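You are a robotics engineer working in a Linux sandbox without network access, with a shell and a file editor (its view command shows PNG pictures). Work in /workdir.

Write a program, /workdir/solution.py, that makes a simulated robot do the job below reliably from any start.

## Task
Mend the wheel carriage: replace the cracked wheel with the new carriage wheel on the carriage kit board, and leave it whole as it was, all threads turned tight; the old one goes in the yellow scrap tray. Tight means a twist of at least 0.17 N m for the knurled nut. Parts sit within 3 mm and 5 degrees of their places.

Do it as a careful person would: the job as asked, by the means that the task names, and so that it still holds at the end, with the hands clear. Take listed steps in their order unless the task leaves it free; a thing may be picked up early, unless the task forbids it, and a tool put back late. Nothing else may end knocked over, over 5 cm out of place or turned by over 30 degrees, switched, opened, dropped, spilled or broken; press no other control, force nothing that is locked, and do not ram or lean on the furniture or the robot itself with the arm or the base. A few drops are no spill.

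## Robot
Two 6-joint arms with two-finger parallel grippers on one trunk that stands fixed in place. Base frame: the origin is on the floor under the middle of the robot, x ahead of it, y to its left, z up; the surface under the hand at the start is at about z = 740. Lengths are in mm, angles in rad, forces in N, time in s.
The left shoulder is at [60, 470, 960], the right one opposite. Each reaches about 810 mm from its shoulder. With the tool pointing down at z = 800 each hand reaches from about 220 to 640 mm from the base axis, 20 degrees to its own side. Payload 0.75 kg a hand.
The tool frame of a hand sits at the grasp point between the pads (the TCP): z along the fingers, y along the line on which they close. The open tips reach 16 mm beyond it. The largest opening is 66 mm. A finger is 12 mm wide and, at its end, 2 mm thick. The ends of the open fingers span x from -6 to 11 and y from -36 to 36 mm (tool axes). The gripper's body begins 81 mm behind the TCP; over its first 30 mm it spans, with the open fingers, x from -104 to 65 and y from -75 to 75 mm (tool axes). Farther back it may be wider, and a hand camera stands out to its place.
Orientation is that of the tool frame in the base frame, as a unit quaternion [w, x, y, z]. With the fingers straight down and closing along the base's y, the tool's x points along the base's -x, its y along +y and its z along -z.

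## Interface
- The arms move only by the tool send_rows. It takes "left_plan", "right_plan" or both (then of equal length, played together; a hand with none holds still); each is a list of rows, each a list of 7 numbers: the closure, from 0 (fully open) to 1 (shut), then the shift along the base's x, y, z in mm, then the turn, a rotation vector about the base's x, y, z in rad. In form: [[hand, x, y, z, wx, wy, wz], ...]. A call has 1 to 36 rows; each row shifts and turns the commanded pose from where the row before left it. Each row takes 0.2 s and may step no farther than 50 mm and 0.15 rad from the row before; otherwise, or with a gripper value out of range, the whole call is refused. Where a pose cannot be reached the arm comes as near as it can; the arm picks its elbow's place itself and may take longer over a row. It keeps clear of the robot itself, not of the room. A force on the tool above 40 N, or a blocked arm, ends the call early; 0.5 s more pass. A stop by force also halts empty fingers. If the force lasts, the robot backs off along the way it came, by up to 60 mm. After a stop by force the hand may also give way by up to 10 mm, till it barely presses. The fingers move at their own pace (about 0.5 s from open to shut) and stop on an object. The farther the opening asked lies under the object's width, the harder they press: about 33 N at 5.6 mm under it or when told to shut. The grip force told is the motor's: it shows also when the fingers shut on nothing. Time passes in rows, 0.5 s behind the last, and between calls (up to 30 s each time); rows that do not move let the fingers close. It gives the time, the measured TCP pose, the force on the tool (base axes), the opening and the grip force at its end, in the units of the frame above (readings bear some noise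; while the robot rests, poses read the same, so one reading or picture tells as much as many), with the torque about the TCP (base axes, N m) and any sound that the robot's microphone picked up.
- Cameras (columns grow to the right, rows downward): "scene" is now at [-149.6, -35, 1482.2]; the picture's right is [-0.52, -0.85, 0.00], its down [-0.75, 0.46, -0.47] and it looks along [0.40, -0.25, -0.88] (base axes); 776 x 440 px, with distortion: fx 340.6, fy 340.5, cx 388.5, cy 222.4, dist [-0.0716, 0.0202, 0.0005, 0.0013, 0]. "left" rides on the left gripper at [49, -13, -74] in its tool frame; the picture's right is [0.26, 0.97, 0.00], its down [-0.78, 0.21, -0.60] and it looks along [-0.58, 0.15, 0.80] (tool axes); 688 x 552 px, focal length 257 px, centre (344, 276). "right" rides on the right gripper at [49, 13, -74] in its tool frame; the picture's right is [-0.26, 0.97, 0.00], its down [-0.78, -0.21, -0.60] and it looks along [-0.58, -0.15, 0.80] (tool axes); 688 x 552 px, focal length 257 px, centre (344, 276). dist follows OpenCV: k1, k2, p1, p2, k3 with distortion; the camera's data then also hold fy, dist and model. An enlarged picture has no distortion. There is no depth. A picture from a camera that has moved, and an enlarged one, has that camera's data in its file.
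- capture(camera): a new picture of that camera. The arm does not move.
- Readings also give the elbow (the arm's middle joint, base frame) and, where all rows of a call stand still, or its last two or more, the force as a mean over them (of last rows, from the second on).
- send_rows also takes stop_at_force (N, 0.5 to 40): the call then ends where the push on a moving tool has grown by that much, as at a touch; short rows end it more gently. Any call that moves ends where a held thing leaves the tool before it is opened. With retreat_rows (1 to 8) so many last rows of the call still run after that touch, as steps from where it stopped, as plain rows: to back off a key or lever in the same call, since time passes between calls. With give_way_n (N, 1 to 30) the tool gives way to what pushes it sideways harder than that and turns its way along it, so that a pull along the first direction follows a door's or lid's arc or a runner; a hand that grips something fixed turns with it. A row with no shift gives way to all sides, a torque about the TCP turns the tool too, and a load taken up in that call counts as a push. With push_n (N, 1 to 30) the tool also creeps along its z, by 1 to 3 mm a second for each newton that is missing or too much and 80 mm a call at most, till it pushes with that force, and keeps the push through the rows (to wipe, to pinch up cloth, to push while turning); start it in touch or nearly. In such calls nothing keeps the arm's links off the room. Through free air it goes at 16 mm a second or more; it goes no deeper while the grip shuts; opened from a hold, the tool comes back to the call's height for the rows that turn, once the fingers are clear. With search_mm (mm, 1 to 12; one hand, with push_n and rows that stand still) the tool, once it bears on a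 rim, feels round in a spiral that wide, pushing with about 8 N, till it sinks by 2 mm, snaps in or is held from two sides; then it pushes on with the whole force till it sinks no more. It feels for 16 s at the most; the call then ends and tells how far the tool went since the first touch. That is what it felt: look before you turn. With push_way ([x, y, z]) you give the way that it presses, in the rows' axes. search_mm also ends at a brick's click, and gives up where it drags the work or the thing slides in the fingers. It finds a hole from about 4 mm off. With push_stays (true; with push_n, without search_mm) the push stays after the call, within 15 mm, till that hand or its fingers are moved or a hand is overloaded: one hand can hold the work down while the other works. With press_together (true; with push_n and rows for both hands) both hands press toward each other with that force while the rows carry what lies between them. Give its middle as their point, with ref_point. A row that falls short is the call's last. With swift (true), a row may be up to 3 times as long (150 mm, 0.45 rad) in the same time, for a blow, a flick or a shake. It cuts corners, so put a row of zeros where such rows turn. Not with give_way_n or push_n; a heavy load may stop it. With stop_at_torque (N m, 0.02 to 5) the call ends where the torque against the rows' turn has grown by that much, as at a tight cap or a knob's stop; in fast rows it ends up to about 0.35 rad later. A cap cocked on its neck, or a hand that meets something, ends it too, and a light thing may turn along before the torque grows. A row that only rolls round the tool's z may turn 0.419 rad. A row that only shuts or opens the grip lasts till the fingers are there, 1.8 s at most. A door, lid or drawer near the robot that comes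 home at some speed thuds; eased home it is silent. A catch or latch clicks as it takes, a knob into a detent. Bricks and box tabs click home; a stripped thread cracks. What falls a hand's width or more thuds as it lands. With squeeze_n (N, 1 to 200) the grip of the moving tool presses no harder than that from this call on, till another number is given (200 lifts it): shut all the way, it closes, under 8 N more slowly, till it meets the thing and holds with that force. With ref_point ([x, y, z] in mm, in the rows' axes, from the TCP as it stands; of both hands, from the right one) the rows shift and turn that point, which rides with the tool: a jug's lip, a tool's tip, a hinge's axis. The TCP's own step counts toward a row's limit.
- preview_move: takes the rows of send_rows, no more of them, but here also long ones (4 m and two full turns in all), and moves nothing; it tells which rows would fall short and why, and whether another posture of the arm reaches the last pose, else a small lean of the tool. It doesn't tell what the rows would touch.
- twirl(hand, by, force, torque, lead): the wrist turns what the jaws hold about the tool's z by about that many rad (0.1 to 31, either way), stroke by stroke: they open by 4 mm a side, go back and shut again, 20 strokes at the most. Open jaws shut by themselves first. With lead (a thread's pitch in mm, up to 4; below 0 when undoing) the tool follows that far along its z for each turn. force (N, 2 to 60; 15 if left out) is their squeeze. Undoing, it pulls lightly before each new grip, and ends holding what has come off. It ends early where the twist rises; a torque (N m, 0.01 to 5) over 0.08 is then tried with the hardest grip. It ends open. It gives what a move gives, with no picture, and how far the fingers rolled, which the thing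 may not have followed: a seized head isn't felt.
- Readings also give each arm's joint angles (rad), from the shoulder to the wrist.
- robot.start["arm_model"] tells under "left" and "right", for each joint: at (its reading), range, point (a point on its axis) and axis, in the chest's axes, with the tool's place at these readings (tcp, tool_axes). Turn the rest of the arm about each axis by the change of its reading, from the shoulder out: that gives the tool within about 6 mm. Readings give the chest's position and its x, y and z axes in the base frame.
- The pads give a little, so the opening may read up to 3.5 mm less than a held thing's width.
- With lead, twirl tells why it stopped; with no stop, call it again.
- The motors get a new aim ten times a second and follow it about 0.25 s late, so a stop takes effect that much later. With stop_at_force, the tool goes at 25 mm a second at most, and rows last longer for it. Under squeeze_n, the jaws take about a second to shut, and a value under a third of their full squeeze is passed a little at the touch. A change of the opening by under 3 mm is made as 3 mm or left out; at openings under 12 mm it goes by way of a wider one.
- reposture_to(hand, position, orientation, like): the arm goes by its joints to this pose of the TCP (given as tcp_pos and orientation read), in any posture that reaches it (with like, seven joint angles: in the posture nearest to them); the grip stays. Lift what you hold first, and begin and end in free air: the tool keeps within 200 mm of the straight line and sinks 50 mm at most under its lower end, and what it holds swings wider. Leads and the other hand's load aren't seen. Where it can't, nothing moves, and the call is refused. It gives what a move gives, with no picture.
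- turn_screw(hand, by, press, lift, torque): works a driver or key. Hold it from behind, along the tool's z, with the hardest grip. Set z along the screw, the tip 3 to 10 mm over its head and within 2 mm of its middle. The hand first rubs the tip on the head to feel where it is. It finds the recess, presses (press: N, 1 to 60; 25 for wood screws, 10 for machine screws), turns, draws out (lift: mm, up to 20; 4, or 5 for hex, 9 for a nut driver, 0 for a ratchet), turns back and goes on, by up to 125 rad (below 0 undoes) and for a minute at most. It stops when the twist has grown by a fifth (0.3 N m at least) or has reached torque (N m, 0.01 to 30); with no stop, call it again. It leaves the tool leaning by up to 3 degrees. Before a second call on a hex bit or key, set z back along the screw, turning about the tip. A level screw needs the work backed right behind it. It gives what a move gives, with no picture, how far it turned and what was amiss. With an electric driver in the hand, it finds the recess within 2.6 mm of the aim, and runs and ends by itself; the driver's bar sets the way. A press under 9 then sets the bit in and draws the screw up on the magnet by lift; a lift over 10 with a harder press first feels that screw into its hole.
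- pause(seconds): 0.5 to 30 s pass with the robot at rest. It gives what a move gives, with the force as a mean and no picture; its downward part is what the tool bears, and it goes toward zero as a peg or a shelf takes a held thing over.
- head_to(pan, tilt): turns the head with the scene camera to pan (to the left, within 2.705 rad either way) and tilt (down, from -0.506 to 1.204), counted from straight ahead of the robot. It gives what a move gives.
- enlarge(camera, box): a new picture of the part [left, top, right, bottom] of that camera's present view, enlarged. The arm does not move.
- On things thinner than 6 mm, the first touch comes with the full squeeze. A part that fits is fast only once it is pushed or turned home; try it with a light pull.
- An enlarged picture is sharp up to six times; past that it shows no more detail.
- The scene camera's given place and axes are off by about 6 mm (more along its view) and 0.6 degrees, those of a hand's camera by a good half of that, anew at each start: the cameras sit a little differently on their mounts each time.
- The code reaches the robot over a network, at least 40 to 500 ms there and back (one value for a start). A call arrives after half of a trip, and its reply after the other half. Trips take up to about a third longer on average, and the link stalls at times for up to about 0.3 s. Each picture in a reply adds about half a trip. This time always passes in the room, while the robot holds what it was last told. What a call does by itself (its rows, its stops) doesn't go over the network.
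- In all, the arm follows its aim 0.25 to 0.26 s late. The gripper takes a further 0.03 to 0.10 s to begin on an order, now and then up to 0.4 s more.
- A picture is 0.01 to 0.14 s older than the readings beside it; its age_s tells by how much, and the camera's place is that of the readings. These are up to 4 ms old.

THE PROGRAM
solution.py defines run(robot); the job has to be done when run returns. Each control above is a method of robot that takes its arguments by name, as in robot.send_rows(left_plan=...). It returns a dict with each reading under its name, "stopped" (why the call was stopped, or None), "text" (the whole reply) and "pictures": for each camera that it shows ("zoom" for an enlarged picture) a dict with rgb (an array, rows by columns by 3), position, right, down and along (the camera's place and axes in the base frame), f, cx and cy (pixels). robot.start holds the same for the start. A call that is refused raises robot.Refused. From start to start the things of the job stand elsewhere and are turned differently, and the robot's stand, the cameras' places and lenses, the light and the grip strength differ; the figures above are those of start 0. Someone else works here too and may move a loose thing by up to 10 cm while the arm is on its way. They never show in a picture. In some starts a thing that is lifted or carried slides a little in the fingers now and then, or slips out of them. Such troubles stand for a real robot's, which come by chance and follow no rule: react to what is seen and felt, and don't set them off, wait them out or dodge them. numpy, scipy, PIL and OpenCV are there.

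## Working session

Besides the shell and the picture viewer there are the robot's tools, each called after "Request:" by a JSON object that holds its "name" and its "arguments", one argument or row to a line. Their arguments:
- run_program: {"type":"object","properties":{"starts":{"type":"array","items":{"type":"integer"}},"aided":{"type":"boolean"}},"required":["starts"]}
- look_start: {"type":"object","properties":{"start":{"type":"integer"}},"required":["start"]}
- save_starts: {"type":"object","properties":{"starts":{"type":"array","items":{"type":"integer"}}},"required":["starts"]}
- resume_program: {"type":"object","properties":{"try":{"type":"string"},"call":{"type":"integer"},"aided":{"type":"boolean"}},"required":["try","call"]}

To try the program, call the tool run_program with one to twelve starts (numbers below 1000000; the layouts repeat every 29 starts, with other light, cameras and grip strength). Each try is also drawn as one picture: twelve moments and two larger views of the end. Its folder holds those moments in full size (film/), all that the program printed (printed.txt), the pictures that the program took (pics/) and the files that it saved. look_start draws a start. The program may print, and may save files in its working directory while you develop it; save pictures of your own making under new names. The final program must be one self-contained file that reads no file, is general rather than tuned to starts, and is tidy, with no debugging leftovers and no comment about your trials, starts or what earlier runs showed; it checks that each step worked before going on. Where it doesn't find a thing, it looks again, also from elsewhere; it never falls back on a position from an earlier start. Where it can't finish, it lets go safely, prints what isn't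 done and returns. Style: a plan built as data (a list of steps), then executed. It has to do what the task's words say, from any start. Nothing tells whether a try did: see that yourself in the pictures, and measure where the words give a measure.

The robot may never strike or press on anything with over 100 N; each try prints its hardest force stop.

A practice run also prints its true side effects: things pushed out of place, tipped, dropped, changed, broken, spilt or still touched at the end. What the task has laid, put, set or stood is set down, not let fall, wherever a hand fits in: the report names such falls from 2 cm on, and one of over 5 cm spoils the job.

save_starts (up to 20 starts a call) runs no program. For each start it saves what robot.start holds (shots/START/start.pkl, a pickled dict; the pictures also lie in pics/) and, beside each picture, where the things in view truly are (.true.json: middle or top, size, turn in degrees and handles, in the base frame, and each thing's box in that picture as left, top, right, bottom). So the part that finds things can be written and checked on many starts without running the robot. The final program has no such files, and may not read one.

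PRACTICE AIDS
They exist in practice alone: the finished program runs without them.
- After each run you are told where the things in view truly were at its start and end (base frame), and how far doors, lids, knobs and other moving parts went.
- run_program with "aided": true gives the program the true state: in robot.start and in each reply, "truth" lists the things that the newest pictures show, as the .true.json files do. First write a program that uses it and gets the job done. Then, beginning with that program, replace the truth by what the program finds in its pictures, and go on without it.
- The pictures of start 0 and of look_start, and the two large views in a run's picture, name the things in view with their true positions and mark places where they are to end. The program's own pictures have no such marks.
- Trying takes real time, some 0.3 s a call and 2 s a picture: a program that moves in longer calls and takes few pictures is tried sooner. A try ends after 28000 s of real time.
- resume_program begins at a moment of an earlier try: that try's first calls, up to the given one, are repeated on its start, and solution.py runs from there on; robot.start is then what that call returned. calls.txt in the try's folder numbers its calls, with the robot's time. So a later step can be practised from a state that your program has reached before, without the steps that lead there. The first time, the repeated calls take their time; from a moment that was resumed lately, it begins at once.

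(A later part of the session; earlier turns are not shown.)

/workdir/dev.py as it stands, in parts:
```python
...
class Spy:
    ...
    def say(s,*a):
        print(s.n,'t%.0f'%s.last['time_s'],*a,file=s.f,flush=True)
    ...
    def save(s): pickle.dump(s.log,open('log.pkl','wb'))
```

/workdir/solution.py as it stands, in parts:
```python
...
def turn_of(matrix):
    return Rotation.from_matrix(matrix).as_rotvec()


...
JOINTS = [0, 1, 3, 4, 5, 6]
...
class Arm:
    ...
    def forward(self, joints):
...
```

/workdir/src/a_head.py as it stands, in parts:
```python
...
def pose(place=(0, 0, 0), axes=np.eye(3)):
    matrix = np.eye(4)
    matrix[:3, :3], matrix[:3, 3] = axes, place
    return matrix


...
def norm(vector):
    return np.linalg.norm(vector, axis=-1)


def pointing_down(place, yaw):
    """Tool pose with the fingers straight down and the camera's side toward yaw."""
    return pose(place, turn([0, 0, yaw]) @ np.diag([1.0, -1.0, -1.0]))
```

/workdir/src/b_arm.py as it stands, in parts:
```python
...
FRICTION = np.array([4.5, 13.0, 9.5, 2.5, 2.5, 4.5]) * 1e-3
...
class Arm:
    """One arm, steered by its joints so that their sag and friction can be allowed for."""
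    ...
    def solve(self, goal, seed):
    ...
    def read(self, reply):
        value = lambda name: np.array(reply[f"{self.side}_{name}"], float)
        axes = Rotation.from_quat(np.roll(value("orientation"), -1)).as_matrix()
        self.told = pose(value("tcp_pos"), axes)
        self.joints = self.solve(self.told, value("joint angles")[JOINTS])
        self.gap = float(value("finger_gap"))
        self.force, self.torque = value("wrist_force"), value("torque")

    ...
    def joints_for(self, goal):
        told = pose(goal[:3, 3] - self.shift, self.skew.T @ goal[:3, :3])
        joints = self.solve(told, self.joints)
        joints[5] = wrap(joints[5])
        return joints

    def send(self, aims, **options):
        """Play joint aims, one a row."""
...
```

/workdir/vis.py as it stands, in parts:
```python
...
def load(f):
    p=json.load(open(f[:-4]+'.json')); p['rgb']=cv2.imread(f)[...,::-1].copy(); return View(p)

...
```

```bash
cd /workdir && cat runs/008_start26/dev.txt
```

```text
2 t9 far err [-0.9 -2.4 -6.4] deg [-0.15  0.93 -0.04] dq [-6.17  7.44  9.76 11.09 -4.53 -8.86] sag [ 5.36 -6.5  -8.52 -9.53  3.89  7.7 ] fr [ 5.27 12.06 10.73  3.87  1.94  3.39] sagF [  7.17   0.5   -2.52 -11.51  12.69  10.85]
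3 t11 again err [-0.2  0.7 -0.1] deg [ 0.21  0.09 -0.04] dq [-0.22  0.26 -0.09  3.76 -1.93 -0.62] sag [  5.47  -6.63  -8.47 -11.19   4.85   8.01] fr [ 5.29 12.19 10.72  4.12  2.84  3.69] sagF [ -2.17  -8.97 -19.68 -21.12 -21.92   7.69]
4 t13 roll -2.5 dq [   -0.36    11.26   -34.47   -17.1     57.11 -2544.4 ] dp [ 1.1 -4.1  4.5] T [ 0.09 -0.03 -0.04]
5 t16 roll 2.5 dq [   7.69   -3.1    18.24  -16.73  -23.28 4990.67] dp [-0.5  0.1 -3.7] T [ 0.1  -0.01  0.02]
6 t20 roll -2.5 dq [   -5.99     4.32   -18.59    16.79    22.43 -4988.98] dp [0.  0.6 3.2] T [ 0.1   0.06 -0.06]
7 t22 roll 0 dq [   0.9     1.56   27.58   18.32  -50.32 2461.29] dp [-1.6  4.3 -8.8] T [-0.01  0.09  0.06]
8 t23 repost err [-2.   0.1 -7.5] deg [-0.46  0.8   0.58] dq [  1.1   14.44   1.58   5.45  -0.75 -10.61] sag [  5.47  -6.63  -8.47 -11.19   4.85   8.01] fr [ 5.29 12.19 10.72  4.12  2.84  3.69] sagF [  4.93 -25.26 -13.31  -1.69 -16.86   4.6 ]
9 t26 roll -2.5 dq [   -0.14    -0.9      4.36    -3.62    -3.13 -2536.89] dp [ 0.1 -1.1 -0.8] T [-0.06 -0.01 -0.06]
10 t29 roll 2.5 dq [  -0.11    1.94    0.21   -1.33    0.89 4978.38] dp [ 0.1 -0.5 -1. ] T [-0.08  0.    0.05]
11 t33 roll -2.5 dq [    0.57     0.29     0.95    -4.69     1.23 -4970.1 ] dp [ 0.  -0.8 -0.4] T [-0.02  0.08 -0.05]
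12 t35 roll 0 dq [  -1.39   -0.88    1.24    4.83    4.54 2465.43] dp [-0.9 -0.6  0.1] T [0.02 0.01 0.03]
13 t37 [380, -100, 880] err [-0.1 -4.  -7.7] deg [-1.47  0.25 -0.15] dq [  0.33  14.3    2.72 -14.39   5.32   7.99] sag [  5.47 -20.85 -10.39   2.38  -0.06   0.24] fr [ 5.29 12.15  9.92  4.05  2.98  3.62] sagF [  5.93 -12.98  -5.3    3.16   6.89  -1.34]
14 t39 [380, -100, 880] err [0.  1.2 0. ] deg [0.11 0.04 0.06] dq [ 0.87  2.43 -4.23  1.91  0.92 -0.91] sag [  5.47 -22.21  -8.28   1.43  -0.5    0.7 ] fr [ 5.29 12.93  7.83  3.17  3.    3.38] sagF [  2.95 -22.2  -11.32  -0.06 -18.42  -0.18]
15 t42 [380, -100, 860] err [0.2 1.4 1.6] deg [0.11 0.04 0.06] dq [ 0.83  1.06 -7.68  1.95  5.74 -1.05] sag [  4.88 -22.92  -3.87   0.83  -2.68   1.16] fr [ 5.53 12.7   9.73  3.62  3.16  3.56] sagF [  5.88 -24.3   -6.58  -0.57 -23.28  -1.58]
16 t44 [380, -100, 870] err [0.1 0.4 0.1] deg [ 0.09 -0.21  0.06] dq [ 1.1  -1.27  1.87 -1.91 -4.19  0.7 ] sag [  4.45 -22.23  -4.79   1.26  -0.96   0.93] fr [ 5.69 12.3  10.31  3.33  4.41  3.48] sagF [  7.88 -19.34  -8.49   2.39  -7.68  -1.56]
17 t46 [382, -100, 870] err [-3.   0.2  0.6] deg [-0.13  0.32  0.21] dq [ 3.82 -3.19  3.48  2.84  5.1  -0.97] sag [  3.31 -20.68  -6.19   0.41  -2.25   1.27] fr [ 6.08 13.17 10.9   2.61  3.52  3.25] sagF [ 7.23 -5.8  14.08  0.85 38.03 -0.79]
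18 t48 [382, -101, 870] err [-1.4  1.1 -1.4] deg [-0.04  0.11  0.17] dq [ 3.27  2.72  0.24  0.95 -1.17 -0.04] sag [  2.5  -21.86  -6.29   0.25  -2.02   1.28] fr [ 6.33 12.74 10.83  2.73  3.37  3.25] sagF [  2.7  -20.96  -8.82   4.69 -10.67   3.3 ]
19 t50 [382, -101, 850] err [-2.  -1.  -0.9] deg [-0.26  0.02  0.32] dq [ 2.85 -2.98  8.67 -3.   -2.14 -1.46] sag [  1.5  -19.88 -11.18   0.85  -1.57   1.28] fr [ 6.58 13.18  9.4   2.41  3.15  3.25] sagF [ -4.87 -13.41 -14.55  -3.66  -5.59  -1.9 ]
20 t52 [382, -101, 845] err [0.1 2.7 0.9] deg [ 0.41 -0.08 -0.3 ] dq [ 1.99  1.36 -5.76  4.01 -1.84  5.46] sag [  0.91 -20.62  -8.45  -0.14  -1.24  -0.81] fr [ 6.71 13.02  7.86  1.7   3.    2.39] sagF [  3.93 -19.49  -6.57  -1.52  -5.01  -2.86]
21 t55 [430, -60, 850] err [-2.7 -0.3 -0.4] deg [-0.15  0.06 -0.04] dq [ 3.62 -6.24 13.19 -0.98 -4.29  4.58] sag [ -2.08 -15.42 -19.41   0.65   2.22  -4.59] fr [ 7.31 14.06 10.05  1.53  3.71  3.15] sagF [ 5.49 -0.03 -2.18  6.39 46.81 -3.41]
22 t57 [430, -60, 850] err [ 2.  -1.4 -0.5] deg [-0.3   0.12  0.06] dq [ -3.68   6.72 -11.01  -2.01   9.6   -4.34] sag [ -0.43 -19.4  -13.55   1.64  -1.81  -2.64] fr [ 6.98 13.27  8.88  2.46  2.88  2.76] sagF [ 2.75 -4.76 15.47  1.52 48.46 -2.92]
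23 t60 [430, -60, 835] err [ 0.   2.8 -1. ] deg [0.36 0.03 0.32] dq [ 1.73  6.55 -9.06  4.77 -1.83 -5.14] sag [ -1.29 -24.05  -9.     0.19  -0.92  -0.09] fr [ 6.13 12.34 13.36  1.36  2.03  5.26] sagF [  3.7  -29.17 -16.58   0.54 -36.21   4.5 ]
24 t62 [430, -60, 845] err [ 1.4 -0.3 -0.6] deg [ 0.09 -0.21 -0.3 ] dq [-1.63  0.65  0.84 -1.75 -5.11  3.99] sag [ -0.75 -24.37  -9.41   0.73   0.3   -1.37] fr [ 5.72 12.66 13.64  1.    3.03  4.32] sagF [  5.39 -29.3  -29.07   6.02 -53.5   -4.06]
25 t64 [429, -60.5, 845] err [ 0.7 -1.1 -0.7] deg [-0.13  0.32  0.06] dq [-3.19  4.07 -5.31  2.59  6.68 -4.95] sag [  0.27 -26.12  -7.16   0.16  -0.91   0.27] fr [ 6.54 13.57 15.2   1.    2.12  2.99] sagF [  5.22 -12.39  16.57   1.2   39.85   5.54]
26 t66 [429, -60.5, 840] err [-2.2 -0.4 -1.8] deg [-0.39  0.33 -0.04] dq [ 2.56  2.23  2.   -0.22  4.71  3.34] sag [ -0.39 -27.24  -7.98   0.21  -2.24  -0.62] fr [ 6.12 12.83 14.86  1.    3.27  2.4 ] sagF [  3.87 -14.39   3.66   7.67  16.28   0.21]
27 t70 [330, -200, 860] err [ 0.9 -0.5  2.6] deg [ 0.19 -0.17 -0.19] dq [-2.78 -6.59 -0.34  0.44  2.48  0.31] sag [  1.92 -21.75  -7.69   0.21  -4.28  -0.88] fr [ 5.66 11.73 14.92  1.    3.68  2.45] sagF [ -3.35 -13.01   3.88  -6.05  11.07  -1.61]
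28 t72 [330, -200, 860] err [-0.5 -1.4 -0.3] deg [-0.19  0.17  0.21] dq [-1.48 -0.64  2.24 -0.45  2.86 -4.96] sag [  2.66 -21.43  -8.78   0.58  -5.49   1.27] fr [ 6.39 12.05 14.7   1.    3.93  2.02] sagF [  2.04 -10.18  -0.62  -0.31   2.91   4.07]
29 t75 [330, -200, 840] err [-1.   0.9  1.4] deg [ 0.04 -0.11  0.17] dq [ 3.91 -4.04  0.61 -0.97  1.58  1.56] sag [  0.88 -18.5   -9.21   0.58  -6.09   0.49] fr [ 5.53 12.78 14.62  1.    4.05  1.8 ] sagF [ -5.26 -11.34   0.79  -1.52  10.14  -0.29]
30 t77 [330, -200, 850] err [2.4 4.3 4.7] deg [ 0.67 -0.71  0.21] dq [  3.73  -5.7  -10.34  -0.6   -1.04   0.35] sag [ -0.63 -15.42  -4.04   0.89  -5.57   0.37] fr [ 6.59 10.71  9.45  1.29  4.56  1.9 ] sagF [ -3.03 -12.27  -1.17   1.36 -12.53   0.82]
31 t88 pause err [1.7 3.3 4.1] deg [ 0.43 -0.44  0.17] dq [ 2.97 -4.4  -9.99 -0.08  3.63  0.06] sag [ -0.63 -15.42  -4.04   0.89  -5.57   0.37] fr [ 6.59 10.71  9.45  1.29  4.56  1.9 ] sagF [ -2.43 -13.4    0.74   1.44 -10.65   1.78]
```

```bash
cd /workdir
cat > e6.py <<'EOF'
def run(robot):
    robot=Spy(robot)
    a=Arm(robot,'right'); b=Arm(robot,'left')
    def rep(a,G):
        r=robot.reposture_to(hand=a.side,position=list(G[:3,3]),orientation=[float(x) for x in np.roll(Rotation.from_matrix(G[:3,:3]).as_quat(),1)],like=list(robot.last[a.side+'_joint angles']))
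        a.read(r); a.aim=a.joints_for(G)
    try:
        rep(b,pointing_down([250,380,1000],np.pi))
        G=pointing_down([400,-80,880],np.pi+.8)
        rep(a,G); q0=a.aim.copy(); sg=np.array([1,1,-1,1,1,1])*FRICTION
        for k in [3,3,2.5,2,1.5,1,.75,.5,.25,0,-.25,-.5,-1,-1.5,-2,-2.5,-3,-2.5,-2,-1.5,-1,-.75,-.5,-.25,0,.5,1,1.5,2,1,2,1,0,1,2.2,2.4,2.6,1.6,1.6,1.6]:
            a.send([q0+k*sg]*2)
            robot.say('%5.2f'%k,'q/w',(a.joints-q0)/sg,'lag',(a.aim-a.joints)*1e3,'F',a.force,'T',a.torque)
    finally: robot.save()
EOF
cat src/a_head.py src/b_arm.py dev.py e6.py > solution.py; python3 -c "import solution"
```

```text
(no output)
```

Request:
{"name": "run_program", "arguments": {
  "starts": [26],
  "aided": true
}}

```text
start 26: the program ran to its end; ended at 56 s after 42 calls; force stops 0; side effects: none; picture: runs/009_start26/film.png
truly, at the start (base frame, mm): carriage plate middle [376.0, -31.0, 776.0], turned -90.0 degrees; carriage wheel middle [359.0, -176.0, 766.0], turned -86.0 degrees; carriage cover middle [376.0, -31.0, 789.0], turned -90.0 degrees; knurled nut middle [376.0, 17.0, 792.0], turned -90.0 degrees; knurled nut middle [376.0, -79.0, 792.0], turned -90.0 degrees; cracked wheel middle [357.0, -31.0, 772.0], turned -90.0 degrees; yellow scrap tray top [477.0, -155.0, 756.0], turned -87.0 degrees; scrap tray middle [477.0, -155.0, 765.0], turned -87.0 degrees; carriage kit board middle [390.0, -34.0, 752.0], turned -86.0 degrees
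truly, at the end (base frame, mm): carriage plate middle [376.0, -31.0, 776.0], turned -90.0 degrees; carriage wheel middle [359.0, -176.0, 766.0], turned -86.0 degrees; carriage cover middle [376.0, -31.0, 789.0], turned -90.0 degrees; knurled nut middle [376.0, 17.0, 792.0], turned -90.0 degrees; knurled nut middle [376.0, -79.0, 792.0], turned -90.0 degrees; cracked wheel middle [357.0, -31.0, 772.0], turned -90.0 degrees; yellow scrap tray top [477.0, -155.0, 756.0], turned -87.0 degrees; carriage kit board middle [390.0, -34.0, 752.0], turned -86.0 degrees; scrap tray middle [477.0, -155.0, 765.0], turned -87.0 degrees; leaflet middle [724.0, -86.0, 873.0], turned -96.0 degrees
```

```bash
cd /workdir && cat runs/009_start26/dev.txt
```

```text
3 t5  3.00 q/w [1.13 3.53 0.74 2.19 1.26 1.92] lag [  8.42  -6.9  -21.51   2.02   4.36   4.84] F [-4.8 -7.8  0. ] T [ 0.   -0.06  0.09]
4 t7  3.00 q/w [1.18 3.61 0.96 2.19 1.72 1.98] lag [  8.19  -7.87 -19.39   2.02   3.21   4.61] F [-5.7 -6.4  0.1] T [ 0.01 -0.05  0.1 ]
5 t8  2.50 q/w [1.3  3.59 1.03 1.83 3.12 2.16] lag [  5.4  -14.2  -13.97   1.68  -1.56   1.54] F [-4.  -5.1 -0.7] T [ 0.03 -0.04  0.05]
6 t9  2.00 q/w [1.14 3.67 1.26 2.19 2.55 1.94] lag [  3.88 -21.67  -7.01  -0.47  -1.37   0.28] F [ 3.3  3.  -0.6] T [-0.02  0.02  0.02]
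7 t10  1.50 q/w [1.14 3.67 1.26 2.19 2.55 1.94] lag [  1.63 -28.17  -2.26  -1.72  -2.62  -1.97] F [ 2.3  2.5 -0.6] T [ 0.04 -0.01  0.05]
8 t12  1.00 q/w [1.14 3.5  1.03 1.4  2.89 1.07] lag [ -0.61 -32.53   0.3   -1.01  -4.72  -0.32] F [ 4.7  5.7 -1.1] T [-0.03  0.08 -0.06]
9 t13  0.75 q/w [1.14 3.49 1.04 1.4  2.99 1.07] lag [ -1.74 -35.66   2.8   -1.63  -5.59  -1.44] F [ 4.8  6.  -1.1] T [ 0.    0.06 -0.06]
10 t14  0.50 q/w [1.21 3.41 0.76 1.03 1.63 0.8 ] lag [ -3.22 -37.8    2.49  -1.31  -2.83  -1.35] F [ 6.2  7.4 -1.4] T [-0.03  0.06 -0.08]
11 t16  0.25 q/w [1.09 3.39 0.87 1.38 2.84 0.45] lag [ -3.78 -40.86   5.86  -2.82  -6.48  -0.88] F [ 5.1  6.6 -2.4] T [ 0.06  0.02 -0.09]
12 t17  0.00 q/w [1.09 3.15 0.4  0.99 1.64 0.1 ] lag [ -4.9  -40.91   3.82  -2.48  -4.09  -0.43] F [ 6.1  7.3 -1.3] T [ 0.09  0.01 -0.14]
13 t18 -0.25 q/w [1.02 2.93 0.2  0.62 1.27 0.08] lag [ -5.7  -41.37   4.3   -2.18  -3.81  -1.5 ] F [ 5.9  8.3 -0.9] T [-0.07  0.01 -0.01]
14 t20 -0.50 q/w [ 0.83  2.53 -0.31  0.97  0.33 -0.57] lag [ -6.   -39.42   1.81  -3.69  -2.07   0.29] F [ 5.4  6.4 -2.3] T [ 0.04 -0.07 -0.05]
15 t21 -1.00 q/w [ 0.5   2.21 -0.53 -0.15  0.82 -0.31] lag [ -6.74 -41.68   4.46  -2.14  -4.56  -3.1 ] F [ 6.   8.  -0.6] T [ 0.09 -0.01 -0.01]
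16 t22 -1.50 q/w [ 0.    1.2  -1.88 -0.89 -2.29 -0.68] lag [ -6.77 -35.05  -3.63  -1.54   1.97  -3.68] F [ 5.4  6.9 -1.8] T [ 0.09 -0.02 -0.07]
17 t23 -2.00 q/w [-0.38  1.18 -1.98 -1.31 -1.48 -1.41] lag [ -7.28 -41.29   0.23  -1.74  -1.31  -2.66] F [ 4.3  6.7 -1.7] T [ 0.07 -0.01 -0.09]
18 t25 -2.50 q/w [-1.34  0.8  -1.87 -1.36  0.87 -2.37] lag [ -5.2  -42.94   6.01  -2.85  -8.42  -0.6 ] F [ 5.2  7.1 -2.2] T [ 0.04 -0.05 -0.09]
19 t26 -3.00 q/w [-1.41 -0.31 -3.59 -1.66 -4.21 -2.38] lag [ -7.14 -35.03  -5.6   -3.36   3.03  -2.79] F [ 6.1  7.6 -0.3] T [-0.03  0.02 -0.07]
20 t27 -2.50 q/w [-1.38 -0.31 -3.6  -2.01 -4.94 -2.29] lag [ -5.05 -28.48 -10.42  -1.21   6.1   -0.96] F [ 5.8  4.9 -0.9] T [-0.01  0.1  -0.06]
21 t28 -2.00 q/w [-1.55 -0.48 -3.73 -2.09 -1.01 -2.45] lag [ -2.02 -19.78 -16.47   0.22  -2.49   2.04] F [-4.6 -5.2 -2. ] T [ 0.1  -0.04 -0.05]
22 t30 -1.50 q/w [-1.61 -0.31 -2.59 -2.05  0.71 -2.53] lag [  0.52 -15.42 -10.32   1.38  -5.53   4.64] F [-3.8 -3.6  0.3] T [-0.02  0.04  0.03]
23 t31 -1.00 q/w [-1.56 -0.08 -2.66 -2.05 -0.81 -2.47] lag [  2.53 -12.02 -15.76   2.63  -0.48   6.63] F [-5.6 -5.9 -0.1] T [0.01 0.06 0.02]
24 t32 -0.75 q/w [-1.61  0.2  -2.23 -2.05 -0.63 -2.52] lag [  3.88 -12.39 -14.07   3.26  -0.31   7.98] F [-5.5 -6.7  0.1] T [0.   0.07 0.04]
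25 t34 -0.50 q/w [-1.38  0.75 -0.74 -1.28  3.65 -0.61] lag [  3.95 -16.26  -2.27   1.94 -10.39   0.49] F [-6.6 -7.6 -0.3] T [ 0.03 -0.05  0.07]
26 t35 -0.25 q/w [-1.46  1.01 -0.76 -0.91  2.94 -0.16] lag [  5.42 -16.38  -4.86   1.64  -7.96  -0.4 ] F [-5.1 -6.2  0.1] T [-0.04  0.    0.08]
27 t36  0.00 q/w [-1.49  1.07 -0.65 -0.52  2.   -0.26] lag [  6.72 -13.9   -6.14   1.3   -4.99   1.16] F [-1.9 -3.2  1.4] T [-0.06  0.02  0.06]
28 t38  0.50 q/w [-0.89  1.17 -0.42 -1.23  0.87  0.05] lag [ 6.23 -8.74 -8.75  4.32 -0.93  2.02] F [-3.  -3.5  1.9] T [-0.05  0.03  0.09]
29 t39  1.00 q/w [-0.65  1.41 -0.64 -0.83 -2.25  0.63] lag [  7.43  -5.32 -15.57   4.57   8.12   1.64] F [-1.5 -2.9  1.3] T [-0.05  0.01  0.08]
30 t40  1.50 q/w [-0.35  2.19 -0.63  1.34  1.65  0.59] lag [  8.31  -8.91 -20.21   0.4   -0.36   4.09] F [-6.9 -7.9  0.3] T [ 0.04 -0.09  0.06]
31 t41  2.00 q/w [ 0.45  2.47 -0.18  1.4   1.86  1.38] lag [  6.98  -6.06 -20.75   1.5    0.34   2.81] F [-3.5 -4.4  1. ] T [-0.05  0.05  0.1 ]
32 t43  1.00 q/w [ 0.49  2.46 -0.22  1.38 -0.03  0.42] lag [  2.3  -19.02 -11.57  -0.96   2.57   2.59] F [0.7 2.9 0.7] T [-0.08 -0.01 -0.05]
33 t44  2.00 q/w [ 0.43  2.46 -0.22  1.38 -0.04  0.36] lag [  7.07  -5.99 -21.13   1.55   5.1    7.36] F [-2.3 -5.5  0.6] T [-0.02  0.05  0.04]
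34 t45  1.00 q/w [ 0.4   2.42 -0.32  1.74  0.51  0.28] lag [  2.71 -18.52 -12.53  -1.85   1.23   3.26] F [-0.9 -1.9 -1. ] T [ 0.1   0.   -0.01]
35 t46  0.00 q/w [ 0.44  2.44 -0.48  1.    0.2   0.44] lag [ -1.98 -31.66  -4.54  -2.5   -0.49  -1.97] F [5.9 7.7 0.1] T [-0.02  0.06 -0.05]
36 t48  1.00 q/w [ 0.5   2.48 -0.57  1.38 -1.48  0.43] lag [  2.27 -19.3  -14.91  -0.96   6.19   2.57] F [ 0.6  1.7 -0.5] T [ 0.01 -0.06 -0.03]
37 t49  2.20 q/w [ 0.48  2.93 -0.06  2.52  0.29  1.22] lag [  7.75  -9.5  -21.48  -0.79   4.78   4.42] F [-5.5 -7.2 -0.4] T [ 0.01 -0.12  0.04]
38 t50  2.40 q/w [0.53 2.97 0.05 2.52 0.47 1.27] lag [  8.4   -7.45 -22.36  -0.3    4.82   5.07] F [-4.4 -4.7  0.2] T [-0.05 -0.01  0.09]
39 t52  2.60 q/w [0.56 3.46 0.63 2.5  0.19 0.72] lag [  9.17 -11.15 -18.69   0.24   6.02   8.44] F [-5.  -6.   1.1] T [ 0.03 -0.03  0.07]
40 t53  1.60 q/w [0.59 3.47 0.73 2.12 1.57 0.82] lag [  4.53 -24.3   -8.28  -1.31   0.09   3.52] F [0.5 0.3 0.2] T [-0.02  0.06  0.02]
41 t54  1.60 q/w [0.66 3.45 0.68 1.76 0.77 0.94] lag [  4.23 -24.    -8.77  -0.41   2.08   2.96] F [ 1.4  1.  -1.5] T [-0.03  0.09  0.  ]
42 t56  1.60 q/w [0.63 3.46 0.74 1.76 0.95 0.91] lag [  4.38 -24.12  -8.2   -0.4    1.63   3.1 ] F [-0.4  0.3 -0.6] T [-0.03  0.07 -0.01]
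```

```bash
cd /workdir && cat > an7.py <<'EOF'
import pickle,numpy as np,sys
from solution import *
L=pickle.load(open('runs/009_start26/log.pkl','rb'))
class R: start=pickle.load(open('shots/26/start.pkl','rb'))
a=Arm(R,'right')
G=pointing_down([400,-80,880],np.pi+.8)
a.read(L[1]); q0=a.joints_for(G); sg=np.array([1,1,-1,1,1,1])*FRICTION
ks=[3,3,2.5,2,1.5,1,.75,.5,.25,0,-.25,-.5,-1,-1.5,-2,-2.5,-3,-2.5,-2,-1.5,-1,-.75,-.5,-.25,0,.5,1,1.5,2,1,2,1,0,1,2.2,2.4,2.6,1.6,1.6,1.6]
for k,e in zip(ks,L[2:]):
    q=np.array(e['right_joint angles']); a.read(e); T=a.forward(q[JOINTS])[0]
    print('%5.2f'%k,np.round((q[JOINTS]-q0)*1e3,0),q[2],'lag',np.round((q0+k*sg-q[JOINTS])*1e3,0),'fk-told',T[:3,3]-a.told[:3,3],turn_of(T[:3,:3]@a.told[:3,:3].T)*1e3,a.told[:3,3])
EOF
python3 an7.py
```

```text
 3.00 [ 5. 45. -8.  5.  3. 10.] 0.0 lag [  8.  -6. -21.   3.   4.   3.] fk-told [0.18 0.2  0.73] [ 0.75 -1.5  -1.23] [395.4 -79.7 858.3]
 3.00 [  5.  47. -10.   5.   5.  10.] 0.0 lag [  8.  -8. -19.   3.   2.   3.] fk-told [ 0.07 -0.11  0.17] [-0.77 -0.19 -1.22] [395.5 -79.4 858.4]
 2.50 [  5.  47. -10.   5.   8.  10.] 0.0 lag [  6. -14. -14.   1.  -2.   1.] fk-told [ 0.07 -0.26 -0.11] [-0.42  0.7  -1.23] [395.1 -79.7 858.7]
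 2.00 [  5.  47. -11.   3.   5.  10.] 0.0 lag [  4. -21.  -8.   2.  -0.  -1.] fk-told [ 0.25 -0.34  0.04] [-1.25 -2.28 -0.6 ] [395.8 -79.2 858.8]
 1.50 [  5.  47. -11.   3.   5.  10.] 0.0 lag [  1. -27.  -4.   1.  -2.  -4.] fk-told [ 0.25 -0.34  0.04] [-1.25 -2.28 -0.6 ] [395.8 -79.2 858.8]
 1.00 [  5.  45. -10.   2.   8.   6.] 0.0 lag [ -1. -32.   0.   1.  -6.  -2.] fk-told [ 0.04 -0.29  0.32] [-1.48 -0.87 -0.78] [395.7 -79.9 859.3]
 0.75 [  5.  45. -10.   2.   7.   5.] 0.0 lag [ -2. -35.   3.   0.  -5.  -2.] fk-told [ 0.17 -0.14  0.21] [-0.69 -1.49  0.22] [395.7 -79.9 859.4]
 0.50 [ 5. 45. -8.  2.  5.  5.] 0.0 lag [ -3. -38.   3.  -1.  -4.  -3.] fk-told [ 0.05 -0.28 -0.16] [-1.51  0.33 -1.65] [395.7 -79.9 859.2]
 0.25 [ 5. 44. -8.  2.  7.  1.] 0.0 lag [ -4. -41.   5.  -1.  -7.  -0.] fk-told [-0.04 -0.21 -0.03] [-1.35 -0.77  1.59] [395.6 -80.2 859.6]
 0.00 [ 5. 42. -8.  2.  7.  1.] 0.0 lag [ -5. -42.   8.  -2.  -7.  -1.] fk-told [0.19 0.35 0.6 ] [-0.66 -0.25 -0.27] [395.5 -80.6 860. ]
-0.25 [ 5. 37.  1.  2.  0. -2.] 0.0 lag [ -6. -40.   1.  -2.  -1.   1.] fk-told [-0.5   0.08 -0.28] [ 0.91 -0.29  2.7 ] [395.7 -80.9 860.9]
-0.50 [ 3. 33.  3.  2.  0. -2.] 0.0 lag [ -6. -39.   1.  -3.  -2.  -1.] fk-told [ 0.25 -0.23 -0.08] [-0.23 -0.55 -1.12] [395.6 -81.4 862.2]
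-1.00 [ 1. 30.  4.  2.  3. -2.] 0.0 lag [ -6. -43.   5.  -4.  -6.  -3.] fk-told [-0.06 -0.16 -0.4 ] [ 0.11  2.74 -1.32] [396.3 -82.6 863.8]
-1.50 [-1. 16. 18. -2. -7. -2.] 0.0 lag [ -6. -35.  -4.  -2.   3.  -5.] fk-told [ 0.29 -0.21 -0.29] [ 0.19 -0.11 -2.11] [396.8 -84.3 866.9]
-2.00 [-2. 14. 18. -2. -4. -6.] 0.0 lag [ -7. -40.   1.  -3.  -1.  -3.] fk-told [-0.    0.34  0.85] [ 2.1  -0.43 -0.97] [397.2 -85.5 866.8]
-2.50 [-8.  9. 20. -2.  1. -9.] 0.0 lag [ -4. -41.   3.  -4.  -8.  -3.] fk-told [ 0.16 -0.73  0.08] [ 0.65  0.96 -3.98] [398.6 -87.3 869.6]
-3.00 [ -8.  -5.  36.  -3. -11. -11.] 0.0 lag [ -6. -34.  -8.  -4.   3.  -3.] fk-told [ 0.03 -0.72 -0.03] [-0.04  1.31 -1.67] [398.2 -88.2 872.3]
-2.50 [ -8.  -5.  36.  -5. -14. -11.] 0.0 lag [ -4. -27. -13.  -1.   7.  -1.] fk-told [ 0.41 -0.72 -0.04] [ 0.17 -0.26 -1.05] [398.5 -88.  872.3]
-2.00 [ -8.  -5.  34.  -5.  -2. -11.] 0.0 lag [ -1. -21. -15.   0.  -3.   2.] fk-told [ 0.31 -0.18 -0.22] [-0.52  0.56 -1.09] [397.4 -89.9 873.1]
-1.50 [ -8.  -5.  27.  -5.   0. -11.] 0.0 lag [  1. -14. -13.   1.  -4.   4.] fk-told [-0.11 -0.46 -0.25] [-0.18  0.14 -1.11] [398.9 -88.4 875.1]
-1.00 [ -8.  -2.  27.  -5.  -4. -11.] 0.0 lag [  3. -11. -18.   3.   1.   6.] fk-told [ 0.15 -0.36  0.01] [ 0.57 -0.52 -1.09] [399.  -88.1 873.3]
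-0.75 [ -8.   2.  23.  -5.  -4. -11.] 0.0 lag [  4. -12. -16.   3.   2.   7.] fk-told [ 0.08 -0.25 -0.21] [ 0.57 -0.52 -1.09] [399.6 -87.6 872.6]
-0.50 [-8.  9.  8. -2.  8. -4.] 0.0 lag [  5. -15.  -4.   1. -10.   1.] fk-told [ 0.33 -0.48  0.09] [ 0.99  0.51 -0.85] [399.8 -86.  873. ]
-0.25 [-8. 14.  6. -2.  8. -2.] 0.0 lag [  7. -17.  -4.   2.  -9.   1.] fk-told [ 0.42 -0.38 -0.12] [-0.5   0.65 -0.21] [399.8 -86.  871.2]
 0.00 [-6. 14.  4. -2.  5. -1.] 0.0 lag [  6. -14.  -4.   2.  -5.   1.] fk-told [0.03 0.58 0.53] [ 0.61 -1.61  0.8 ] [400.2 -85.4 871.1]
 0.50 [-4. 14.  4. -2.  1.  1.] 0.0 lag [ 6. -7. -9.  3. -0.  1.] fk-told [-0.11  0.36  0.61] [ 2.02 -0.62 -1.06] [400.1 -83.9 871. ]
 1.00 [-4. 19.  4. -2. -4.  3.] 0.0 lag [  8.  -6. -14.   5.   6.   1.] fk-told [ 0.35 -0.22  0.22] [-0.6   0.43 -1.2 ] [400.  -82.9 868.8]
 1.50 [-2. 30.  4.  2.  5.  5.] 0.0 lag [  8. -10. -19.   2.  -2.   1.] fk-told [ 0.33 -0.17 -0.28] [-1.77 -0.47 -2.32] [396.8 -83.9 863.7]
 2.00 [ 1. 31.  3.  2.  3.  6.] 0.0 lag [  8.  -5. -22.   3.   2.   3.] fk-told [ 0.47 -0.51  0.17] [-0.28 -1.82 -0.33] [395.9 -82.1 863. ]
 1.00 [ 1. 31.  3.  3.  0.  1.] 0.0 lag [  3. -18. -13.  -0.   2.   3.] fk-told [ 0.21 -0.63  0.25] [-0.71 -0.09 -0.11] [396.4 -81.4 862.9]
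 2.00 [ 3. 31.  1.  3.  0.  3.] 0.0 lag [  6.  -5. -20.   2.   5.   6.] fk-told [-0.28  0.58  0.81] [ 0.75 -1.45 -0.1 ] [396.5 -81.5 862.9]
 1.00 [ 3. 31.  1.  3.  3.  3.] 0.0 lag [  1. -18. -11.  -0.  -1.   1.] fk-told [-0.27  0.43  0.83] [-0.74 -1.32 -0.08] [396.1 -81.8 862.9]
 0.00 [ 3. 31.  4.  2.  0.  3.] 0.0 lag [ -3. -31.  -4.  -2.  -0.  -3.] fk-told [-0.31  0.5   0.47] [ 0.48 -1.27  0.19] [396.1 -82.2 862.4]
 1.00 [ 1. 31.  6.  3. -6.  3.] 0.0 lag [  3. -18. -16.  -0.   8.   1.] fk-told [ 0.62 -0.19  0.47] [ 1.5  -2.11 -2.12] [396.2 -81.6 861.8]
 2.20 [ 1. 38.  1.  7.  0.  5.] 0.0 lag [  9.  -9. -22.  -1.   5.   5.] fk-told [ 0.17 -0.3  -0.09] [ 0.28  0.49 -0.85] [395.8 -81.3 860.2]
 2.40 [ 3. 38.  1.  7.  1.  5.] 0.0 lag [  8.  -7. -24.  -1.   5.   6.] fk-told [-0.74  0.02 -0.08] [-0.47  1.15  1.16] [395.8 -81.1 860.2]
 2.60 [ 3. 45. -6.  7.  0.  5.] 0.0 lag [  8. -11. -19.  -0.   6.   6.] fk-told [-0.43  0.29 -0.05] [ 0.25  0.44 -1.47] [396.5 -80.2 858.5]
 1.60 [ 3. 45. -6.  5.  3.  5.] 0.0 lag [  4. -24. -10.  -1.   1.   2.] fk-told [-0.33 -0.02 -0.23] [-0.64 -0.1  -0.85] [396.3 -80.6 858.7]
 1.60 [ 3. 44. -6.  5.  1.  5.] 0.0 lag [  4. -23. -10.  -1.   3.   2.] fk-told [-0.2   0.16  0.27] [ 0.85 -0.22 -0.87] [396.5 -80.4 858.7]
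 1.60 [ 3. 44. -6.  5.  1.  5.] 0.0 lag [  4. -23. -10.  -1.   3.   2.] fk-told [-0.3   0.16  0.17] [ 0.85 -0.22 -0.87] [396.6 -80.4 858.8]
```

```bash
cd /workdir && cat > e6.py <<'EOF'
def run(robot):
    robot=Spy(robot)
    a=Arm(robot,'right'); b=Arm(robot,'left')
    def rep(a,G):
        r=robot.reposture_to(hand=a.side,position=list(G[:3,3]),orientation=[float(x) for x in np.roll(Rotation.from_matrix(G[:3,:3]).as_quat(),1)],like=list(robot.last[a.side+'_joint angles']))
        a.read(r); a.aim=a.joints_for(G)
    try:
        rep(b,pointing_down([250,380,1000],np.pi))
        G=pointing_down([400,-80,880],np.pi+.8)
        rep(a,G); q0=a.aim.copy(); u=np.r_[G[:2,3]-a.shoulder[:2],0]; u/=norm(u); t=np.cross([0,0,1],u)
        def go(tag,q,n=1):
            a.send([q]*n); m=np.array(robot.last['right_joint angles'])[JOINTS]
            robot.say(tag,'aim',np.round((q-q0)*1e3,1),'q',np.round((m-q0)*1e3),'Fr,t,z',np.array([u,t,[0,0,1]])@a.force,'T',np.array([u,t,[0,0,1]])@a.torque)
        for k in [*np.arange(0,16),*np.arange(15,-1,-1)]: go('rad%.1f'%(k*.4),a.solve(pose(u*k*.4)@G,q0))
        for k in [*np.arange(0,14),*np.arange(14,-1,-1)]: go('pitch%d'%k,q0+np.r_[0,0,0,0,k*1.5e-3,0])
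        for k in [10,0,10,0,-10,0,20,0,-20,0,20,10,0]: go('pitch%d'%k,q0+np.r_[0,0,0,0,k*1.5e-3,0])
        for k in [*np.arange(0,12),*np.arange(12,-1,-1)]: go('fore%d'%k,q0+np.r_[0,0,0,k*1.5e-3,0,0])
        for k in [*np.arange(0,14),*np.arange(14,-1,-1)]: go('sh%d'%k,q0+np.r_[0,k*4e-3,0,0,0,0])
    finally: robot.save()
EOF
cat src/a_head.py src/b_arm.py dev.py e6.py > solution.py; python3 -c "import solution"
```

```text
(no output)
```

Request:
{"name": "run_program", "arguments": {
  "starts": [26],
  "aided": true
}}

```text
start 26: the program ran to its end; ended at 143 s after 130 calls; force stops 0; side effects: none; picture: runs/010_start26/film.png
truly, at the start (base frame, mm): carriage plate middle [376.0, -31.0, 776.0], turned -90.0 degrees; carriage wheel middle [359.0, -176.0, 766.0], turned -86.0 degrees; carriage cover middle [376.0, -31.0, 789.0], turned -90.0 degrees; knurled nut middle [376.0, 17.0, 792.0], turned -90.0 degrees; knurled nut middle [376.0, -79.0, 792.0], turned -90.0 degrees; cracked wheel middle [357.0, -31.0, 772.0], turned -90.0 degrees; yellow scrap tray top [477.0, -155.0, 756.0], turned -87.0 degrees; scrap tray middle [477.0, -155.0, 765.0], turned -87.0 degrees; carriage kit board middle [390.0, -34.0, 752.0], turned -86.0 degrees
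truly, at the end (base frame, mm): carriage plate middle [376.0, -31.0, 776.0], turned -90.0 degrees; carriage wheel middle [359.0, -176.0, 766.0], turned -86.0 degrees; carriage cover middle [376.0, -31.0, 789.0], turned -90.0 degrees; knurled nut middle [376.0, 17.0, 792.0], turned -90.0 degrees; knurled nut middle [376.0, -79.0, 792.0], turned -90.0 degrees; cracked wheel middle [357.0, -31.0, 772.0], turned -90.0 degrees; yellow scrap tray top [477.0, -155.0, 756.0], turned -87.0 degrees; carriage kit board middle [390.0, -34.0, 752.0], turned -86.0 degrees; scrap tray middle [477.0, -155.0, 765.0], turned -87.0 degrees; leaflet middle [724.0, -86.0, 873.0], turned -96.0 degrees
```

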